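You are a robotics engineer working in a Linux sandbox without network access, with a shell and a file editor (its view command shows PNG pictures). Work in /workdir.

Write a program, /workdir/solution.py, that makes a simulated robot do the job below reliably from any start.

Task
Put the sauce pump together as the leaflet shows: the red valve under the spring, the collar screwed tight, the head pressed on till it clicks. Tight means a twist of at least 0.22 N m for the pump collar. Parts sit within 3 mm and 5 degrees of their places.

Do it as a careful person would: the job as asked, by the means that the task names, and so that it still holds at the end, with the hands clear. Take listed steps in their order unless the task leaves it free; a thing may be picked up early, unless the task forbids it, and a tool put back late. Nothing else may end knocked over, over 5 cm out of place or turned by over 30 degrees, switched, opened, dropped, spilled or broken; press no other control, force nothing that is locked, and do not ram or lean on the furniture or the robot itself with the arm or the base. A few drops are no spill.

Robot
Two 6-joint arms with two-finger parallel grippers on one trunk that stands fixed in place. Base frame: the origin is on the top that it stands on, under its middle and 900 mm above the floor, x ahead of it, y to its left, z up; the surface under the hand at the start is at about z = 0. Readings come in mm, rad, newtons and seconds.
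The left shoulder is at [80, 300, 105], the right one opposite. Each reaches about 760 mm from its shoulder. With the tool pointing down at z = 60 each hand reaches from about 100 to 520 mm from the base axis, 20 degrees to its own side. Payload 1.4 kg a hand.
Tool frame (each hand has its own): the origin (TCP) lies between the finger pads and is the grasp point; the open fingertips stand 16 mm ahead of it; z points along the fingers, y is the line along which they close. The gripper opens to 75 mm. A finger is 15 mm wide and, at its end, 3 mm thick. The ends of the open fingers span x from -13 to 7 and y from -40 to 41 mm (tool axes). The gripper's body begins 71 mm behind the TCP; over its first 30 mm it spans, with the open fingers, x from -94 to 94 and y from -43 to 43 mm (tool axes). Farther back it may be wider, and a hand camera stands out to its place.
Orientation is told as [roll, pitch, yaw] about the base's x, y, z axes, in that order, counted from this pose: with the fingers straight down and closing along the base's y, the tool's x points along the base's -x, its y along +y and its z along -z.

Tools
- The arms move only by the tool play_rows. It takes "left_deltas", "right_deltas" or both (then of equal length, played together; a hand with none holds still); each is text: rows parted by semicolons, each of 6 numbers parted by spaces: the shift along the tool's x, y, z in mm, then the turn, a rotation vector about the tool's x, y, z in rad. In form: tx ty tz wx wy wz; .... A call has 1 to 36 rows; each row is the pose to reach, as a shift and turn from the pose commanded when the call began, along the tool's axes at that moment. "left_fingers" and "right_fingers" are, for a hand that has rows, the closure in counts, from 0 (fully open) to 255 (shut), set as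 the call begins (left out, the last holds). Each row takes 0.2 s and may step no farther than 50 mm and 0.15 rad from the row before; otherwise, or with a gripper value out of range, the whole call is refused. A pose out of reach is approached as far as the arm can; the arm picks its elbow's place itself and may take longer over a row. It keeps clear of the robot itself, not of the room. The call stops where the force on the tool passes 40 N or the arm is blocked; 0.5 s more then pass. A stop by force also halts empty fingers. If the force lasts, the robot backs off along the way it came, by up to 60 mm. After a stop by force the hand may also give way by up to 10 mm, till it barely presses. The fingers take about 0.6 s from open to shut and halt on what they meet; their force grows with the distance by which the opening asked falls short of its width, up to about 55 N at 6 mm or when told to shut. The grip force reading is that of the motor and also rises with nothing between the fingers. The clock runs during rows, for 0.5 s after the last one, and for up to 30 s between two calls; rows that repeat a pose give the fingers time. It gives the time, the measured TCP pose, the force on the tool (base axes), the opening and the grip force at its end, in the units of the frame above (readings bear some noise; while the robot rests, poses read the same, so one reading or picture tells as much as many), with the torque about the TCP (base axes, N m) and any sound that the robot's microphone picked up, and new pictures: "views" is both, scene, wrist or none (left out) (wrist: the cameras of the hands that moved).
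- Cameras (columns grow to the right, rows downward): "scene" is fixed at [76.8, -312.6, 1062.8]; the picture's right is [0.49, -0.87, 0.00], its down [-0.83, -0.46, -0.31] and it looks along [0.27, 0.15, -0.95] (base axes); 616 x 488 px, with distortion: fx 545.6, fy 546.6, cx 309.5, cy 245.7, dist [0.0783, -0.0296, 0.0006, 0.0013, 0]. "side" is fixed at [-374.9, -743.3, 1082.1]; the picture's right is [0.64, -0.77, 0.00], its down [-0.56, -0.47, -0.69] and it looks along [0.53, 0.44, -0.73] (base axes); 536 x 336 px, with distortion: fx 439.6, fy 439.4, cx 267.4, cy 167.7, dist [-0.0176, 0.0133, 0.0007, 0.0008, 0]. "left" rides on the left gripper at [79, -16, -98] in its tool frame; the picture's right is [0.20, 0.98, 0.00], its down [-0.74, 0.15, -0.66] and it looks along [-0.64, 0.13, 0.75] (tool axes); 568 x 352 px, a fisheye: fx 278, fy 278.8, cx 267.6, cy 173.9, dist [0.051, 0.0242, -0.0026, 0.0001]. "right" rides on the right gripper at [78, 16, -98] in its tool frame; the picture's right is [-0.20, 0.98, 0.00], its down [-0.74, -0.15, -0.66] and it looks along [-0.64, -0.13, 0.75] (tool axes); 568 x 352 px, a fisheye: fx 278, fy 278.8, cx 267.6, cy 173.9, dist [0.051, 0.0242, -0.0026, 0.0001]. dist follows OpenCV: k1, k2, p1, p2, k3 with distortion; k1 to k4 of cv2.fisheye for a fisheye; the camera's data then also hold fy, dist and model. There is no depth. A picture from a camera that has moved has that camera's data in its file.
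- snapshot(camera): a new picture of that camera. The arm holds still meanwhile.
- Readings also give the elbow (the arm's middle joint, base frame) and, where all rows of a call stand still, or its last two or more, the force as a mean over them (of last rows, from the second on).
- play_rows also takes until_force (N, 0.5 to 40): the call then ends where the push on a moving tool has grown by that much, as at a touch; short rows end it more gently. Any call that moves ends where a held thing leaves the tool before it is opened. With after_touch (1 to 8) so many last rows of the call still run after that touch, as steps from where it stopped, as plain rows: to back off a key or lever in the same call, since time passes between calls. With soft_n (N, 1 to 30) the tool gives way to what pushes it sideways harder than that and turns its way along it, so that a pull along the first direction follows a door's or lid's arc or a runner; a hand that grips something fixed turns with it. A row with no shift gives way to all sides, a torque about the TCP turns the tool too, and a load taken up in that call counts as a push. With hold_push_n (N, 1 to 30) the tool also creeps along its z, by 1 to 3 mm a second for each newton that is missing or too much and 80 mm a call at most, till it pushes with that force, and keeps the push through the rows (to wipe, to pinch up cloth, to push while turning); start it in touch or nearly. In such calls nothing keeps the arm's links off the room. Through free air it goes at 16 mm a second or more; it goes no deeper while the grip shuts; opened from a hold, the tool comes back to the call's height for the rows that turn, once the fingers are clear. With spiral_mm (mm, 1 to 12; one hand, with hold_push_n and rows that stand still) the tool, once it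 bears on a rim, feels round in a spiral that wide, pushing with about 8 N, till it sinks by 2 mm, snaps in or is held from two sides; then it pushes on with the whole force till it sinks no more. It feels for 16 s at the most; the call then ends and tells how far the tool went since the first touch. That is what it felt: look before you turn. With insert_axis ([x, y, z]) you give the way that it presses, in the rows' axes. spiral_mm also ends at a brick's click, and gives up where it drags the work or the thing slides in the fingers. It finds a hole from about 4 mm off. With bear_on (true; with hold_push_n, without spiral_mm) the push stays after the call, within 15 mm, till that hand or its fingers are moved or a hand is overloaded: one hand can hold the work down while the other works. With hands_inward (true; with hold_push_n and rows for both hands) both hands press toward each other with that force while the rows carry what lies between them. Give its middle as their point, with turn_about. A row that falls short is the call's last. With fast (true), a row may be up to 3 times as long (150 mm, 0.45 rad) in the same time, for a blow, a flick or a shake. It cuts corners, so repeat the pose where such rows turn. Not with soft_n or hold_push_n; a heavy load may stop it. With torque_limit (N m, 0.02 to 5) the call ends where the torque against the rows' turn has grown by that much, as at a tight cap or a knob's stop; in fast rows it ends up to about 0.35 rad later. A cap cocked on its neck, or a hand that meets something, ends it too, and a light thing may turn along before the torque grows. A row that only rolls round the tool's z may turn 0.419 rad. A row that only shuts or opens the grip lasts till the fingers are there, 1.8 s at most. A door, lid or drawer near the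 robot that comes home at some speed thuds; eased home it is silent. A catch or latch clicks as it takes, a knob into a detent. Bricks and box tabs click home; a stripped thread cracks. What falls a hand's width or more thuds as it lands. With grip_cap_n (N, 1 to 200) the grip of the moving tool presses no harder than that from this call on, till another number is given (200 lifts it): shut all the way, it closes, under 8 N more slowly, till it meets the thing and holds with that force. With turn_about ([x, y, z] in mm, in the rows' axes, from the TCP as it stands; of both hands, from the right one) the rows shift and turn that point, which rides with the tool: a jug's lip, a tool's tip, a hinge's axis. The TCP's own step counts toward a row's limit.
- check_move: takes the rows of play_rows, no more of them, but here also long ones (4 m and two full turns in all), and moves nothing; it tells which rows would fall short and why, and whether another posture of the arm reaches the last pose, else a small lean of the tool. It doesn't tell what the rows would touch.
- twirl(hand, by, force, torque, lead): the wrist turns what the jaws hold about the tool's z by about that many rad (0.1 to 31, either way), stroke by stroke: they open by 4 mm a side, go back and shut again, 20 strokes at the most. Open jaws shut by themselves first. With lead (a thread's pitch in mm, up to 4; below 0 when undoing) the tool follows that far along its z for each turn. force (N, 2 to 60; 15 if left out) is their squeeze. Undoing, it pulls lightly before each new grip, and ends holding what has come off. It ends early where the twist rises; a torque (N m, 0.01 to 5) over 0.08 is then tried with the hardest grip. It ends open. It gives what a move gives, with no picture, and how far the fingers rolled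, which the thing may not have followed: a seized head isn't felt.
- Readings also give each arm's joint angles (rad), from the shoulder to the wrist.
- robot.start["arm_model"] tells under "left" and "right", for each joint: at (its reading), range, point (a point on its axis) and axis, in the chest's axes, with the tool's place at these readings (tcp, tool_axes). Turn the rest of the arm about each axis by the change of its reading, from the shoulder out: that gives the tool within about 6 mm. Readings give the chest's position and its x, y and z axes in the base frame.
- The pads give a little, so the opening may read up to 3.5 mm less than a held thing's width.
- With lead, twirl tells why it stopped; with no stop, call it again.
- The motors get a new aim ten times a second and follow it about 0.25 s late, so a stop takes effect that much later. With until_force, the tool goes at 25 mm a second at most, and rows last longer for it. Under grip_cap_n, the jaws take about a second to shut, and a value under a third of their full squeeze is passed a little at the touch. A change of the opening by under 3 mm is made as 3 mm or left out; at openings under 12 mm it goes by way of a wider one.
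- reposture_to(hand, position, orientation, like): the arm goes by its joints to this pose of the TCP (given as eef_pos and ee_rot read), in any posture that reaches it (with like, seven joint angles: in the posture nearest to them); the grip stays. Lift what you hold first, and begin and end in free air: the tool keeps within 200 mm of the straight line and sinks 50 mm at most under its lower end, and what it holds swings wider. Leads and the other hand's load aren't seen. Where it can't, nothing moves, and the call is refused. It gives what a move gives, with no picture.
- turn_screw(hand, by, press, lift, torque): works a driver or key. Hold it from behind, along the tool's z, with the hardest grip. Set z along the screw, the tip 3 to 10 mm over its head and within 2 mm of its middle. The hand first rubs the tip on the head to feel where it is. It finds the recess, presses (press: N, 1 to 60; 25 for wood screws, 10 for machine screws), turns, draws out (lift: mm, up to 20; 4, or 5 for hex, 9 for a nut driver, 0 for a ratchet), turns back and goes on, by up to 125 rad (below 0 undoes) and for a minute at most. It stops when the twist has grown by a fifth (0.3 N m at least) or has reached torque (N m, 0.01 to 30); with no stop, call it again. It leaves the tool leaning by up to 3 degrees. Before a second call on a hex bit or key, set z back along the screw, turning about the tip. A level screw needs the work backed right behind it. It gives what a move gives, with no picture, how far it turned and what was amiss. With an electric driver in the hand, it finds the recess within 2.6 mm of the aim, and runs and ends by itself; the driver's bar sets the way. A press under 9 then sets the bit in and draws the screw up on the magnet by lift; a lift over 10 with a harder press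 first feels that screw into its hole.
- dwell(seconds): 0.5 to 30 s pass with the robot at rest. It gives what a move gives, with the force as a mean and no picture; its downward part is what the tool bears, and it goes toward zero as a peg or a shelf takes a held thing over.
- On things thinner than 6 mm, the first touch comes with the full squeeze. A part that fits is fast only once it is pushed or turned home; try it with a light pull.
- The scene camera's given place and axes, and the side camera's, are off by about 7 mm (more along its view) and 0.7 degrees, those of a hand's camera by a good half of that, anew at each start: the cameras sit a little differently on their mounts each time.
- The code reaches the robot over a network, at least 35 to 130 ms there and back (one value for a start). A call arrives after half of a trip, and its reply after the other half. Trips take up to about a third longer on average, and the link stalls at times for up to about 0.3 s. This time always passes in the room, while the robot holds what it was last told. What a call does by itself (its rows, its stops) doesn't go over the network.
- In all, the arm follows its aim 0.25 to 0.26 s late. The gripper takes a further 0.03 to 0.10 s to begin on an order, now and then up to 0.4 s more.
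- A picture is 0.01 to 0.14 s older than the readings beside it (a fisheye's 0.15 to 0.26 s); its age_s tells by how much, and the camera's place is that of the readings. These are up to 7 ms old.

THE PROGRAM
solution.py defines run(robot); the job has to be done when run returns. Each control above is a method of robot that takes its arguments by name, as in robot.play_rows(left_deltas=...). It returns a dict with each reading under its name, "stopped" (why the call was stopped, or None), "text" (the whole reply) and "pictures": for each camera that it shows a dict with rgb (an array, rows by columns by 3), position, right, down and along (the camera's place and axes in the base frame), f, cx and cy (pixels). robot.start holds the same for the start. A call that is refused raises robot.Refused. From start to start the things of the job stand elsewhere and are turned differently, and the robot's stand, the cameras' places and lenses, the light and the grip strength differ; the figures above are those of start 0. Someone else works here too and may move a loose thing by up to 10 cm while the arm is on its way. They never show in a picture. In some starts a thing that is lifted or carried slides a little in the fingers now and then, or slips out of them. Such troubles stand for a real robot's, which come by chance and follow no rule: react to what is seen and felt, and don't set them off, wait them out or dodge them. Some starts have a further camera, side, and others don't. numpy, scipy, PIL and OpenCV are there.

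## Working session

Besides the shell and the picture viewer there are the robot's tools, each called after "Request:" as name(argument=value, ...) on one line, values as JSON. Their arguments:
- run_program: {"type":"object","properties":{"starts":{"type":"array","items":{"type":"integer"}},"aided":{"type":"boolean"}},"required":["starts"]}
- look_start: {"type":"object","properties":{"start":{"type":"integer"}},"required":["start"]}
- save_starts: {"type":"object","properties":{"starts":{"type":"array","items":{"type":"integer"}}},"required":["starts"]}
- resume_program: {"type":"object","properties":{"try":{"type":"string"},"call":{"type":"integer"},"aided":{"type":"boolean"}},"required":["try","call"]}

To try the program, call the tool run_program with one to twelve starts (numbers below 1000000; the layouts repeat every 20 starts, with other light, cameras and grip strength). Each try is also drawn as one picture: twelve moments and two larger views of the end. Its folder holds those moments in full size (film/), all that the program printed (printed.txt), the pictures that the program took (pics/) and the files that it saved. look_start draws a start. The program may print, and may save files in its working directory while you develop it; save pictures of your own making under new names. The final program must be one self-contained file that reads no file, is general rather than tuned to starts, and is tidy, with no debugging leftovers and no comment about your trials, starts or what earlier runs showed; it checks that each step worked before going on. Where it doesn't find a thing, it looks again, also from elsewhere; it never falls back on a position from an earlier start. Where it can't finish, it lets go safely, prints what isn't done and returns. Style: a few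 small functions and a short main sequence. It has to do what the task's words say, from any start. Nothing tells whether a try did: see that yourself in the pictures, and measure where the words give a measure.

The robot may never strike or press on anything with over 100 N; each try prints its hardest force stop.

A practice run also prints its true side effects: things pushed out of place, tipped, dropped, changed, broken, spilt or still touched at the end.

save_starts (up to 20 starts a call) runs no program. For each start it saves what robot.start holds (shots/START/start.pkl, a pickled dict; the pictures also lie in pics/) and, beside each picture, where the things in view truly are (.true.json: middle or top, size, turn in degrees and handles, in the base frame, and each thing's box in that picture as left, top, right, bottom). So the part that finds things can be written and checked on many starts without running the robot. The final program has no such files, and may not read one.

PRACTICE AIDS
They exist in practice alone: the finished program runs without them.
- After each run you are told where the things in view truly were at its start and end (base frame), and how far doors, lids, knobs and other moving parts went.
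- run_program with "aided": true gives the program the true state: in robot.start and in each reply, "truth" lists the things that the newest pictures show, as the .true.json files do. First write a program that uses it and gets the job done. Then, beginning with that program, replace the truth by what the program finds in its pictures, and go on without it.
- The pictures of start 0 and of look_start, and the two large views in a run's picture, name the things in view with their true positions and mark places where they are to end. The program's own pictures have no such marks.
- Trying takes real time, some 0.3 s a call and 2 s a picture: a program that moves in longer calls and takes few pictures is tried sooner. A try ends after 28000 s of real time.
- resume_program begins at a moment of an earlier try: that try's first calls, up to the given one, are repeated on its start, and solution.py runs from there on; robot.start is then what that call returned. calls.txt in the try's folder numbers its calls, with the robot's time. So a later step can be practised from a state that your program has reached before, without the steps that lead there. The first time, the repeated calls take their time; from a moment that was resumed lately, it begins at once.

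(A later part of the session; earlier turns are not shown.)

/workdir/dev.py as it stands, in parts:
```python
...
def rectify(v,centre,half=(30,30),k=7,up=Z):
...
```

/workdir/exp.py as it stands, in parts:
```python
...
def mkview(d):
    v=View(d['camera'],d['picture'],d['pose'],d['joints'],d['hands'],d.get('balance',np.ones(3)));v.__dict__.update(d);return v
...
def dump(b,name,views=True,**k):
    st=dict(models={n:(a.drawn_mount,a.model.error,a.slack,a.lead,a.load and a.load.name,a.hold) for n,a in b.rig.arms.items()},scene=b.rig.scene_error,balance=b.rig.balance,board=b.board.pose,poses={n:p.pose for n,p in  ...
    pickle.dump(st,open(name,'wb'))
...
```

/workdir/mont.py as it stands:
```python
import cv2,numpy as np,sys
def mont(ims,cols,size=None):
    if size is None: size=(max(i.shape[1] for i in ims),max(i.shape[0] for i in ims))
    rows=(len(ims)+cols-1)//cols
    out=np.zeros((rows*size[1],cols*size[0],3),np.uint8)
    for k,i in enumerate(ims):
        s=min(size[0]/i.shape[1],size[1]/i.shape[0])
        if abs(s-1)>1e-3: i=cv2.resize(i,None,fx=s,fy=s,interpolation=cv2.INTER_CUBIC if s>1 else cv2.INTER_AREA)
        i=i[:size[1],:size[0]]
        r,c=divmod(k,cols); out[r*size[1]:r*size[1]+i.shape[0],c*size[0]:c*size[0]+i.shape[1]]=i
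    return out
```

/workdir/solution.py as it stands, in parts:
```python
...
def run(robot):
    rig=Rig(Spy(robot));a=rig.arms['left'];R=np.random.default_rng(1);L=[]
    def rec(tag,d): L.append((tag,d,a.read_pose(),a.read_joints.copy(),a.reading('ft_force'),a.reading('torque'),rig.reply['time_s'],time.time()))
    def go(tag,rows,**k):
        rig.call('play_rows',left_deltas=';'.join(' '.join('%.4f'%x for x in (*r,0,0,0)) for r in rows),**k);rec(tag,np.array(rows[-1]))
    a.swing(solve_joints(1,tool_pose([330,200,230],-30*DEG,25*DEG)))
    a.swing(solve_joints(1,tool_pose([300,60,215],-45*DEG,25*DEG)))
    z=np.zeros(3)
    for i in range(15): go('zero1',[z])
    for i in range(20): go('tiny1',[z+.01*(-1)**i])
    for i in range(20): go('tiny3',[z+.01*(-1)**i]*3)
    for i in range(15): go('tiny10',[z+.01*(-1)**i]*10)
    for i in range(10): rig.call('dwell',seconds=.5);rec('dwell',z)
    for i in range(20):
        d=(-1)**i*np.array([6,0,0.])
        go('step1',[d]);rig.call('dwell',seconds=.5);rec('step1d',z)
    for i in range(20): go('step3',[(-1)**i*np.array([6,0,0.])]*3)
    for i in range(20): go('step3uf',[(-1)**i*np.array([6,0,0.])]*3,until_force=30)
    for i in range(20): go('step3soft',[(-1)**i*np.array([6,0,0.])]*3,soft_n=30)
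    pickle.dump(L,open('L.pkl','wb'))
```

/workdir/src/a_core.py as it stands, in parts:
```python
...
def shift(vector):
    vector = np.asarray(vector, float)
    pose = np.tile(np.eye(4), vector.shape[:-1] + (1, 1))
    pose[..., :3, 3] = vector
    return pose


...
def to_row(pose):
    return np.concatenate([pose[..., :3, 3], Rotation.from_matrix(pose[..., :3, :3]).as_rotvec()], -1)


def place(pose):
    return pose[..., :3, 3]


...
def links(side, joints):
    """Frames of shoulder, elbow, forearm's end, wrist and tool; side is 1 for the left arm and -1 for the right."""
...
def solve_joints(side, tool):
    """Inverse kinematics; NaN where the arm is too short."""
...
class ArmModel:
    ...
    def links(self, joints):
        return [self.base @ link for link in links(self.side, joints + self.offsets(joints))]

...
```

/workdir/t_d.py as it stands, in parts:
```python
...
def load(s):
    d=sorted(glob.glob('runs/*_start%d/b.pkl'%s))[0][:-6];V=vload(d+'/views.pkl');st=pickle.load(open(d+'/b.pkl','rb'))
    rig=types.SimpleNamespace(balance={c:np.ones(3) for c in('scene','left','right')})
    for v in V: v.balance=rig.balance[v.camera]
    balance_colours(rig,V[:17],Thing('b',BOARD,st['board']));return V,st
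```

Request:
run_program(starts=[59], aided=true)

```text
start 59: the program ran to its end; ended at 224 s after 182 calls; force stops 0; side effects: none; picture: runs/033_start59/film.png
truly, at the start (base frame, mm): sauce crock middle [261.0, 34.0, 62.0], turned 159.0 degrees; crock lid middle [227.0, 350.0, 25.0], turned 97.0 degrees; pump barrel middle [408.0, -53.0, 60.0], turned 53.0 degrees; foot valve middle [346.0, 413.0, 20.0], turned 134.0 degrees; return spring middle [472.0, -138.0, 35.0], turned 82.0 degrees; pump plunger middle [426.0, 1.0, 60.0], turned -91.0 degrees; portion ring middle [449.0, 122.0, 18.0], turned -78.0 degrees; portion ring middle [461.0, 50.0, 18.0], turned 28.0 degrees; pump collar middle [329.0, 236.0, 25.0], turned 94.0 degrees; pump head middle [287.0, -92.0, 24.0], turned 74.0 degrees; sample pouch middle [320.0, -380.0, 6.0]; pump drying board middle [353.0, 127.0, 14.0], turned -91.0 degrees; roasted bean jar middle [410.0, 500.0, 50.0], turned -90.0 degrees; sauce pump leaflet middle [637.0, 325.0, 133.0], turned -91.0 degrees; sealer jaw middle [640.0, -301.0, 160.0], turned to -24.0 degrees (shut -24.0, open 0.0); sample pouch middle [320.0, -495.0, 6.0]
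truly, at the end (base frame, mm): sauce crock middle [261.0, 34.0, 62.0], turned 159.0 degrees; crock lid middle [227.0, 350.0, 25.0], turned 97.0 degrees; pump barrel middle [408.0, -53.0, 60.0], turned 53.0 degrees; foot valve middle [346.0, 413.0, 20.0], turned 134.0 degrees; return spring middle [472.0, -138.0, 35.0], turned 82.0 degrees; pump plunger middle [426.0, 1.0, 60.0], turned -91.0 degrees; portion ring middle [449.0, 122.0, 18.0], turned -78.0 degrees; portion ring middle [461.0, 50.0, 18.0], turned 28.0 degrees; pump collar middle [329.0, 236.0, 25.0], turned 94.0 degrees; pump head middle [287.0, -92.0, 24.0], turned 74.0 degrees; sample pouch middle [320.0, -380.0, 6.0]; pump drying board middle [353.0, 127.0, 14.0], turned -91.0 degrees; sealer jaw middle [640.0, -301.0, 160.0], turned to -24.0 degrees (shut -24.0, open 0.0); sample pouch middle [320.0, -495.0, 6.0]; sealer timer dial middle [588.0, -445.0, 33.0], turned to 0.0 degrees (shut 0.0, open 100.0); print key middle [593.0, -10.0, 79.0], slid to -0.0 (shut 0.0, open 3.0)
truly, parts that move: sealer jaw turns from -24 (shut) to 0 (open) degrees: -24 at the start, -24 to -24 on the way, -24 at the end; sealer timer dial turns from 0 (shut) to 100 (open) degrees: 0 at the start, 0 to 0 on the way, 0 at the end; print key slides from 0 (shut) to 3 (open) mm: -0 at the start, -0 to -0 on the way, -0 at the end
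```

```bash
cd /workdir && cat > t_a.py <<'E'
from dev import *
L=pickle.load(open('runs/033_start59/L.pkl','rb'))
tag=np.array([l[0] for l in L]);T=np.array([l[2] for l in L]);F=np.array([l[4] for l in L]);t=np.array([l[6:] for l in L])
d=np.r_[np.zeros((1,6)),to_row(inv(T[:-1])@T[1:])];P=(place(T)-place(T[0]))@T[0][:3,:3]
for nm in dict.fromkeys(tag):
    k=np.nonzero(tag==nm)[0][1:];s=np.array([np.sign(L[i][1][0]) if 'step' in nm else 0 for i in k])
    if nm=='step1d': s=np.array([np.sign(L[i-1][1][0]) for i in k])
    r=lambda A:np.sqrt(np.mean([A[s==v].var(0) for v in set(s)],0))
    print('%-9s'%nm,'mean',(d[k,:3]*np.where(s==0,1,s)[:,None]).mean(0),'sd step',r(d[k,:3]),'sd pos',r(P[k]),'sdF',r(F[k]),'dt',(t[k]-t[k-1]).mean(0))
print(P[tag=='tiny1'].T,P[tag=='tiny10'].T,P[tag=='step3'].T,sep='\n')
E
python t_a.py
```

```text
zero1     mean [-0.02  0.02 -0.02] sd step [0.05 0.1  0.05] sd pos [0.13 0.14 0.12] sdF [0.59 0.69 0.77] dt [0.84 0.87]
tiny1     mean [0.01 0.   0.01] sd step [0.02 0.02 0.03] sd pos [0.05 0.03 0.05] sdF [0.45 0.61 0.45] dt [0.84 0.76]
tiny3     mean [-0.01  0.    0.  ] sd step [0.02 0.03 0.01] sd pos [0.05 0.04 0.02] sdF [0.48 0.55 0.33] dt [1.24 1.07]
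tiny10    mean [-0.02 -0.    0.03] sd step [0.04 0.04 0.1 ] sd pos [0.08 0.04 0.09] sdF [0.32 0.47 0.38] dt [2.65 2.32]
dwell     mean [-0.01  0.01  0.  ] sd step [0.02 0.02 0.01] sd pos [0.02 0.02 0.01] sdF [0.35 0.28 0.36] dt [1.12 0.96]
step1     mean [7.29 0.1  0.85] sd step [1.01 0.63 0.59] sd pos [0.97 0.84 0.55] sdF [0.43 0.33 0.39] dt [0.84 0.79]
step1d    mean [0.25 0.03 0.07] sd step [0.24 0.21 0.19] sd pos [0.87 0.82 0.5 ] sdF [0.46 0.26 0.53] dt [1.13 1.  ]
step3     mean [ 7.44 -0.24  0.79] sd step [0.97 0.51 0.46] sd pos [0.74 0.42 0.37] sdF [0.45 0.52 0.36] dt [1.23 1.11]
step3uf   mean [ 7.25 -0.11  0.65] sd step [0.94 0.57 0.53] sd pos [0.8  0.48 0.48] sdF [0.5  0.29 0.44] dt [1.27 1.16]
step3soft mean [ 7.74 -0.12  0.54] sd step [0.56 0.3  0.28] sd pos [0.39 0.22 0.19] sdF [0.38 0.49 0.46] dt [1.23 1.27]
[[-0.3  -0.3  -0.3  -0.26 -0.26 -0.19 -0.19 -0.19 -0.19 -0.15 -0.15 -0.15 -0.15 -0.15 -0.15 -0.15 -0.15 -0.15 -0.15 -0.15]
 [ 0.28  0.28  0.28  0.28  0.28  0.35  0.35  0.35  0.35  0.35  0.35  0.35  0.35  0.35  0.35  0.35  0.35  0.35  0.35  0.35]
 [-0.3  -0.3  -0.3  -0.21 -0.21 -0.24 -0.24 -0.24 -0.24 -0.15 -0.15 -0.15 -0.15 -0.15 -0.15 -0.15 -0.15 -0.15 -0.15 -0.15]]
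[[-0.34 -0.34 -0.41 -0.41 -0.41 -0.41 -0.41 -0.52 -0.52 -0.52 -0.52 -0.52 -0.52 -0.58 -0.64]
 [ 0.42  0.42  0.35  0.35  0.35  0.35  0.35  0.42  0.42  0.42  0.42  0.42  0.42  0.49  0.42]
 [-0.06 -0.06  0.3   0.3   0.3   0.3   0.3   0.24  0.24  0.24  0.24  0.24  0.24  0.27  0.3 ]]
[[ 6.24 -3.87  5.17 -1.76  5.07 -1.94  4.83 -2.66  3.17 -3.42  4.55 -2.74  4.3  -3.87  4.75 -2.5   4.43 -2.02  5.73 -1.55]
 [ 2.14  3.07  3.55  3.3   2.63  2.66  3.13  3.57  2.83  3.29  4.04  3.86  3.34  3.22  2.42  2.94  2.63  3.44  2.7   3.44]
 [ 3.71  2.48  3.45  2.15  3.38  2.24  2.39  2.58  2.83  1.94  2.97  2.4   2.75  1.82  3.2   1.73  3.02  2.61  3.62  2.94]]
```

```bash
cd /workdir && python - <<'E'
s=open('solution.py').read();i=s.index("    for i in range(15): go('zero1'")
open('solution.py','w').write(s[:i]+'''    for nm,k in(('plain',{}),('soft',dict(soft_n=30))):
        for ax in range(3):
            for s in [1]*10+[-1]*10: go('ramp%d%s'%(ax,nm),[s*.5*np.eye(3)[ax]]*2,**k)
        for i in range(16): go('stepslow'+nm,[(-1)**i*np.array([6,0,0.])*u for u in(.3,.6,.8,.93,1,1)],**k)
        for i in range(16): go('stepz'+nm,[(-1)**i*np.array([0,0,6.])*u for u in(.3,.6,.8,.93,1,1)],**k)
    pickle.dump(L,open('L.pkl','wb'))
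''')
E
```

```text
(no output)
```

Request:
run_program(starts=[59], aided=true)

```text
start 59: the program ran to its end; ended at 246 s after 186 calls; force stops 0; side effects: none; picture: runs/034_start59/film.png
truly, at the start (base frame, mm): sauce crock middle [261.0, 34.0, 62.0], turned 159.0 degrees; crock lid middle [227.0, 350.0, 25.0], turned 97.0 degrees; pump barrel middle [408.0, -53.0, 60.0], turned 53.0 degrees; foot valve middle [346.0, 413.0, 20.0], turned 134.0 degrees; return spring middle [472.0, -138.0, 35.0], turned 82.0 degrees; pump plunger middle [426.0, 1.0, 60.0], turned -91.0 degrees; portion ring middle [449.0, 122.0, 18.0], turned -78.0 degrees; portion ring middle [461.0, 50.0, 18.0], turned 28.0 degrees; pump collar middle [329.0, 236.0, 25.0], turned 94.0 degrees; pump head middle [287.0, -92.0, 24.0], turned 74.0 degrees; sample pouch middle [320.0, -380.0, 6.0]; pump drying board middle [353.0, 127.0, 14.0], turned -91.0 degrees; roasted bean jar middle [410.0, 500.0, 50.0], turned -90.0 degrees; sauce pump leaflet middle [637.0, 325.0, 133.0], turned -91.0 degrees; sealer jaw middle [640.0, -301.0, 160.0], turned to -24.0 degrees (shut -24.0, open 0.0); sample pouch middle [320.0, -495.0, 6.0]
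truly, at the end (base frame, mm): sauce crock middle [261.0, 34.0, 62.0], turned 159.0 degrees; crock lid middle [227.0, 350.0, 25.0], turned 97.0 degrees; pump barrel middle [408.0, -53.0, 60.0], turned 53.0 degrees; foot valve middle [346.0, 413.0, 20.0], turned 134.0 degrees; return spring middle [472.0, -138.0, 35.0], turned 82.0 degrees; pump plunger middle [426.0, 1.0, 60.0], turned -91.0 degrees; portion ring middle [449.0, 122.0, 18.0], turned -78.0 degrees; portion ring middle [461.0, 50.0, 18.0], turned 28.0 degrees; pump collar middle [329.0, 236.0, 25.0], turned 94.0 degrees; pump head middle [287.0, -92.0, 24.0], turned 74.0 degrees; sample pouch middle [320.0, -380.0, 6.0]; pump drying board middle [353.0, 127.0, 14.0], turned -91.0 degrees; sealer jaw middle [640.0, -301.0, 160.0], turned to -24.0 degrees (shut -24.0, open 0.0); sample pouch middle [320.0, -495.0, 6.0]; sealer timer dial middle [588.0, -445.0, 33.0], turned to 0.0 degrees (shut 0.0, open 100.0); print key middle [593.0, -10.0, 79.0], slid to -0.0 (shut 0.0, open 3.0)
truly, parts that move: sealer jaw turns from -24 (shut) to 0 (open) degrees: -24 at the start, -24 to -24 on the way, -24 at the end; sealer timer dial turns from 0 (shut) to 100 (open) degrees: 0 at the start, 0 to 0 on the way, 0 at the end; print key slides from 0 (shut) to 3 (open) mm: -0 at the start, -0 to -0 on the way, -0 at the end
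```

```bash
cd /workdir && sed -i 's/033_/034_/; $d' t_a.py && cat >> t_a.py <<'E'
np.set_printoptions(precision=1)
for nm in dict.fromkeys(tag):
    if 'ramp' in nm: k=tag==nm;print(nm);print((P[k]-P[k][0]).T)
E
python t_a.py
```

```text
ramp0plain mean [-0.13  0.08  0.13] sd step [0.83 0.45 0.58] sd pos [2.24 0.41 0.68] sdF [1.47 1.29 1.31] dt [1.03 1.07]
ramp1plain mean [0.04 0.02 0.05] sd step [0.31 0.68 0.22] sd pos [0.34 1.3  0.27] sdF [0.62 0.6  1.06] dt [1.04 1.05]
ramp2plain mean [-0.09 -0.03 -0.  ] sd step [0.81 0.39 0.69] sd pos [1.5  0.5  1.35] sdF [0.79 0.87 0.91] dt [1.04 0.97]
stepslowplain mean [ 7.33 -0.29  0.33] sd step [1.25 0.56 0.35] sd pos [0.85 0.43 0.29] sdF [0.47 0.49 0.56] dt [1.84 1.65]
stepzplain mean [-0.18 -0.01 -0.29] sd step [2.31 0.47 3.  ] sd pos [1.19 0.34 1.54] sdF [0.74 0.59 0.95] dt [1.83 1.65]
ramp0soft mean [ 0.05  0.   -0.06] sd step [0.93 0.32 0.27] sd pos [2.08 0.26 0.48] sdF [1.23 1.09 1.5 ] dt [1.03 1.  ]
ramp1soft mean [0.   0.01 0.  ] sd step [0.1  0.68 0.14] sd pos [0.12 1.39 0.18] sdF [0.78 0.78 0.95] dt [1.03 0.92]
ramp2soft mean [0.03 0.01 0.05] sd step [0.46 0.28 0.41] sd pos [0.97 0.21 0.97] sdF [0.57 0.53 0.84] dt [1.03 0.98]
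stepslowsoft mean [7.46 0.11 0.83] sd step [0.77 0.24 0.4 ] sd pos [0.48 0.18 0.27] sdF [0.53 0.46 0.43] dt [1.83 1.78]
stepzsoft mean [-0.16 -0.02 -0.16] sd step [2.34 0.33 2.87] sd pos [1.16 0.21 1.46] sdF [0.56 0.66 1.02] dt [1.84 1.85]
ramp0plain
[[ 0.  -0.1  1.3  1.2  1.2  2.5  3.3  3.8  3.8  4.4  4.5  4.4  3.2  3.1  1.8  0.1 -0.4 -1.4 -2.5 -2.6]
 [ 0.   1.2  0.6  0.9  1.3  1.3  1.4  1.3  1.3  0.8  0.7  0.9  1.1  1.1  1.3  1.3  1.7  2.4  1.6  1.6]
 [ 0.   0.   2.1  2.2  2.3  2.2  2.1  3.2  3.2  3.   3.   3.2  2.5  2.4  2.2  2.2  2.4  2.   2.5  2.4]]
ramp1plain
[[ 0.   0.2  0.3  0.1  0.2  0.2  0.4  0.5  0.4 -0.6 -0.4 -0.4  0.   0.1  0.1  0.1  0.3  0.1  0.8  0.8]
 [ 0.   1.3  1.7  1.9  2.6  2.6  2.9  2.9  3.6  5.   4.5  4.5  3.3  2.9  2.9  2.   1.6  0.5  0.6  0.4]
 [ 0.   0.   0.1  0.2  0.3  0.3  0.5  0.6  0.5  0.1  0.1  0.1  0.7  0.4  0.4  0.5  0.3  0.4  1.   1. ]]
ramp2plain
[[ 0.  -0.1 -0.2 -0.1 -0.2  1.3  1.3  1.3  1.9  1.9  1.8  1.7  1.7  1.   1.1 -2.  -2.1 -2.2 -2.  -1.8]
 [ 0.  -0.1  0.6  0.1  0.1 -0.1 -0.1 -0.  -0.9 -0.2 -0.1 -0.2 -0.2 -0.6 -0.7 -1.2 -1.1 -1.2 -0.9 -0.5]
 [ 0.   0.   0.1  0.3  0.3  1.1  1.4  1.5  3.   3.3  3.4  3.4  3.3  2.6  2.6  0.3  0.2  0.1  0.  -0. ]]
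ramp0soft
[[ 0.   0.1  1.1  1.2  2.3  3.2  3.3  4.8  4.9  6.8  6.8  6.6  5.4  4.8  4.8  2.8  2.7  2.1  1.   0.9]
 [ 0.   0.1  0.4  0.3  0.5  0.7  0.7  0.2  0.2  0.6  0.5  0.8 -0.   0.3  0.3  0.7  0.7  0.4  0.   0.1]
 [ 0.  -0.  -0.1 -0.1 -0.3 -0.2 -0.2 -0.1 -0.1 -0.2 -0.2 -0.  -1.1 -0.8 -0.8 -1.2 -1.3 -1.2 -1.1 -1.2]]
ramp1soft
[[ 0.  -0.1 -0.1 -0.1 -0.1 -0.1 -0.1  0.1  0.2  0.1 -0.1  0.2  0.2  0.2  0.1  0.2  0.2  0.2  0.1  0. ]
 [ 0.   0.1  0.9  0.8  2.3  2.3  2.3  3.5  3.5  4.7  4.4  4.1  3.7  3.4  3.1  1.8  1.8  1.6  0.8  0.3]
 [ 0.   0.   0.   0.1 -0.1 -0.1 -0.1  0.2  0.1  0.2 -0.1  0.2  0.3  0.2  0.3  0.4  0.5  0.6  0.2  0.1]]
ramp2soft
[[ 0.   0.   0.1  0.2  0.8  2.   2.3  2.3  2.5  2.6  2.6  2.7  2.7  2.7  2.6  2.5  2.5  1.4  1.4  0.5]
 [ 0.   0.3  0.1  0.3  0.3  0.1  0.5 -0.1 -0.   0.1  0.1  0.1  0.5  0.5 -0.   0.1  0.1 -0.2 -0.2  0.3]
 [ 0.   0.1  0.5  0.8  1.1  2.1  2.5  2.6  2.9  3.   3.1  3.2  3.   3.   2.9  2.8  2.8  1.9  1.8  1. ]]
```

```bash
cd /workdir && cat > t_a.py <<'E'
from dev import *
L=pickle.load(open('runs/034_start59/L.pkl','rb'))
tag=np.array([l[0] for l in L]);T=np.array([l[2] for l in L]);Q=np.array([l[3] for l in L])/DEG
def jac(side,q):
    T=links(side,q)[-1];D=links(side,q+1e-5*np.eye(6))[-1]
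    return np.c_[(place(D)-place(T))/1000,Rotation.from_matrix(D[:,:3,:3]@T[:3,:3].T).as_rotvec()].T/1e-5
tau=np.array([jac(1,l[3]).T@np.r_[l[4],l[5]] for l in L])
C=solve_joints(1,T[0]@shift(np.cumsum([l[1] for l in L],0)))/DEG
for nm,js in(('ramp1soft',(0,4)),('ramp0soft',(1,2,3)),('ramp0plain',(1,2,3)),('stepzsoft',(1,2,3))):
    k=np.nonzero(tag==nm)[0];print(nm)
    for j in js: print(j,'cmd',np.round(100*(C[k,j]-C[k[0],j])).astype(int));print('  q  ',np.round(100*(Q[k,j]-Q[k[0],j])).astype(int));print('  tau',np.round(100*tau[k,j]).astype(int))
E
python t_a.py
```

```text
ramp1soft
0 cmd [  0  -9 -19 -28 -37 -46 -56 -65 -74 -84 -74 -65 -56 -46 -37 -28 -19  -9   0   9]
  q   [  0  -1 -16 -14 -39 -38 -38 -59 -60 -81 -76 -70 -65 -59 -54 -27 -27 -21  -8   0]
  tau [  5  -8  -8  11   9  30  12  12  47   0   6  20   5  -3  -8  11  -2   4 -14 -24]
4 cmd [  0  -4  -8 -12 -16 -20 -24 -28 -32 -35 -32 -28 -24 -20 -16 -12  -8  -4   0   4]
  q   [  0  -1  -2  -1  -4  -2  -2  -3  -4  -8 -10  -8 -11  -8  -9   5   5   7   8   9]
  tau [ -1   5   0  -7  -9 -13  -6  -9 -25  -1  -6  -7  -2  -1   3  -8   2  -3   6  13]
ramp0soft
1 cmd [   0  -12  -24  -35  -47  -59  -70  -82  -94 -105  -94  -82  -70  -59  -47  -35  -24  -12    0   12]
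  q   [   0   -2  -21  -23  -37  -47  -50  -72  -74 -102 -103  -98  -99  -85  -85  -57  -56  -52  -38  -36]
  tau [-37 -12 -27 -16 -16 -24 -29 -68  -9 -25 -44  33  12  27  25  41  35  21  43  42]
2 cmd [  0  18  36  53  71  89 106 124 141 159 141 124 106  89  71  53  36  18   0 -18]
  q   [  0   2  31  32  52  71  75 113 117 159 161 157 130 115 115  61  58  51  30  25]
  tau [ -84  -35  -66  -48  -70  -63  -15 -101  -58  -75  -69   70   46   56   84   80   79   71   79   74]
3 cmd [  0  -6 -12 -18 -24 -30 -36 -42 -47 -53 -47 -42 -36 -30 -24 -18 -12  -6   0   6]
  q   [ 0  0 -4 -4  2  4  4  0 -3  0  0 -2 -2 -1 -1  8 10  1 -3 -1]
  tau [-57 -28 -45 -37 -58 -47   6 -51 -49 -52 -35  44  35  37  67  48  53  51  46  40]
ramp0plain
1 cmd [   0  -12  -24  -35  -47  -59  -70  -82  -94 -105  -94  -82  -70  -59  -47  -35  -24  -12    0   12]
  q   [  0   2  -8  -7  -5 -37 -50 -57 -57 -80 -81 -78 -70 -79 -54 -38 -13 -15   7   8]
  tau [  6 -40 -16  -4 -10 -34 -20  -1   1  -9 -17  16  43  16  22  23 -10  12  25  45]
2 cmd [  0  18  36  53  71  89 106 124 141 159 141 124 106  89  71  53  36  18   0 -18]
  q   [  0  -2  62  63  63 110 127 164 164 192 193 195 162 173 128 100  69  59  36  33]
  tau [ 17 -58 -82 -44 -63 -77 -70 -61 -50 -52 -38  24  92  78  76  38  53  68  85  79]
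3 cmd [  0  -6 -12 -18 -24 -30 -36 -42 -47 -53 -47 -42 -36 -30 -24 -18 -12  -6   0   6]
  q   [   0    0  -37  -39  -41  -56  -55  -84  -84  -95  -95 -100  -92 -105  -91 -102  -85  -95 -101  -98]
  tau [ 13 -26 -68 -37 -55 -49 -53 -58 -49 -42 -20  13  61  69  57  22  61  57  64  43]
stepzsoft
1 cmd [  0 -15   0 -15   0 -15   0 -15   0 -15   0 -15   0 -15   0 -15]
  q   [ 0  3  5  5 14  8  3  2 10 -4  6  5  3  7  9  8]
  tau [-39  26  -5  23 -22  36  -2 -13 -15  64 -20  31 -17  33 -10  24]
2 cmd [   0 -114    0 -114    0 -114    0 -114    0 -114    0 -114    0 -114    0 -114]
  q   [  0 -63 -14 -89  -7 -78  11 -62  -6 -54   1 -79  11 -75 -11 -73]
  tau [-35  42  -4  41 -18  41 -16   4 -22  73 -33  16 -57  69 -18  35]
3 cmd [  0 129   0 129   0 129   0 129   0 129   0 129   0 129   0 129]
  q   [  0  14   3  26  -6  24 -14   9  -4   6  -7  17 -14  22  -4  19]
  tau [ -8  22   3  19  -3  12 -11  11  -8  25 -13  -7 -44  45  -9  12]
```

```bash
cd /workdir && python - <<'E'
import cv2,numpy as np
F=['s0084_lid','s0160_barrel','s0264_valve','s0386_spring','s0503_plunger','s0566_collar','s0693_collar','s0850_collar']
I=[cv2.imread('runs/031_start59/%s.jpg'%f) for f in F]
cv2.imwrite('v/a.jpg',np.vstack([np.hstack(I[k:k+2]) for k in range(0,8,2)]))
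E
```

```text
(no output)
```

View /workdir/v/a.jpg

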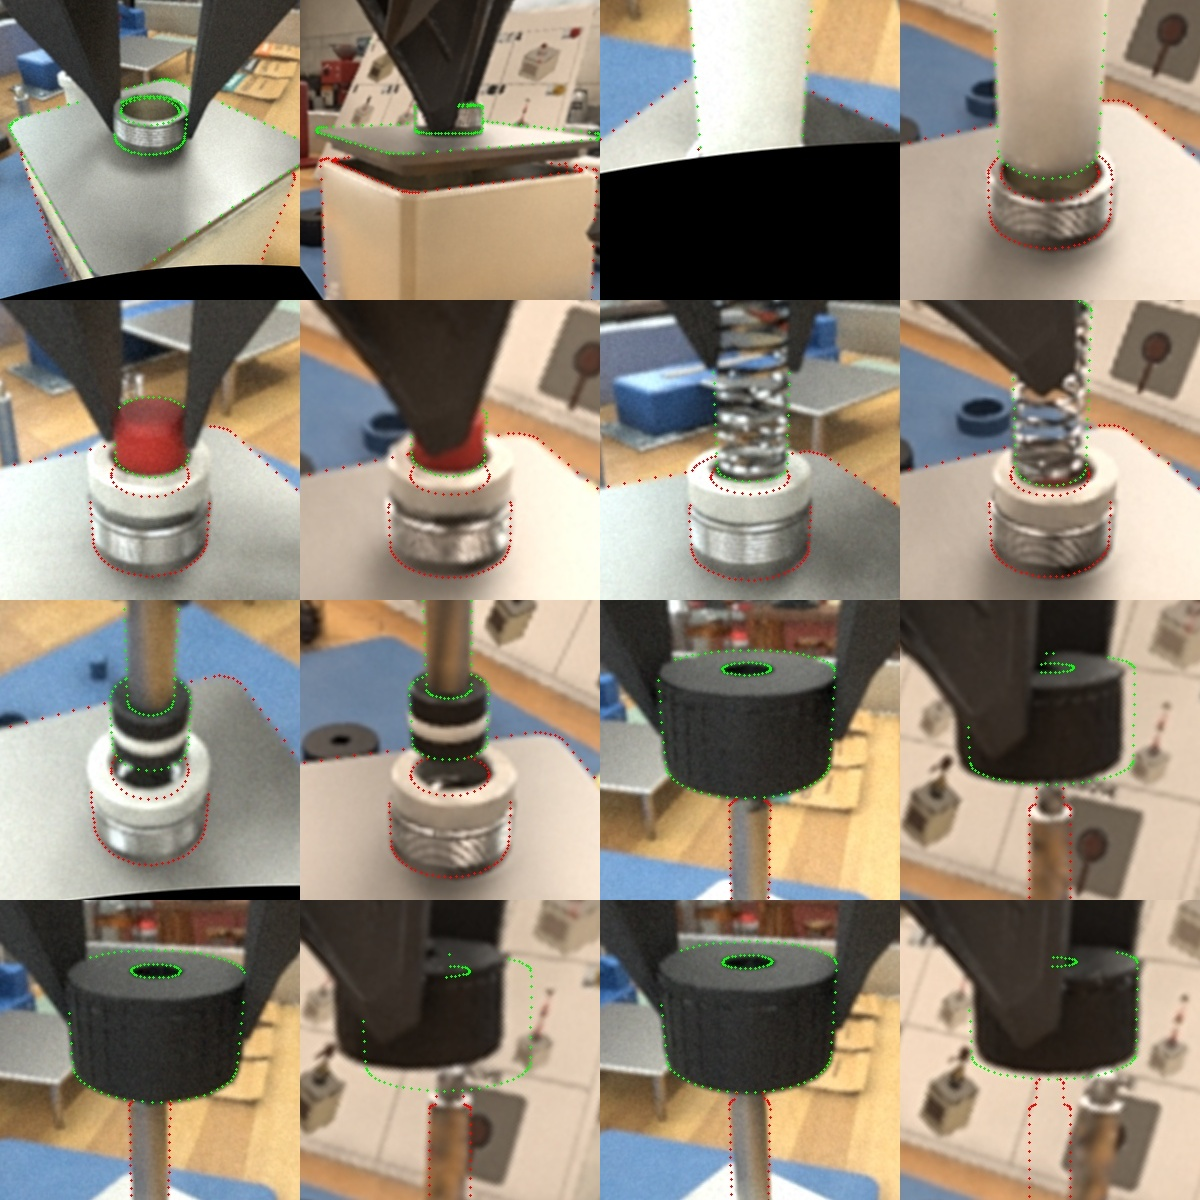

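```bash
cd /workdir
python - <<'E'
import cv2,numpy as np,pickle
from exp import *
I=[]
for f,h in(('s0503',142),('s0160',122),('s0566',190)):
    d=pickle.load(open('runs/031_start59/%s.pkl'%f,'rb'));site=d['out'][0]
    V=[mkview(v) for v in d['views']]
    I.append(rectify(V[1],place(d['poses']['crock']@shift(h*Z)),(22,25),9))
cv2.imwrite('v/a.jpg',np.hstack(I))
E
```

```text
(no output)
```

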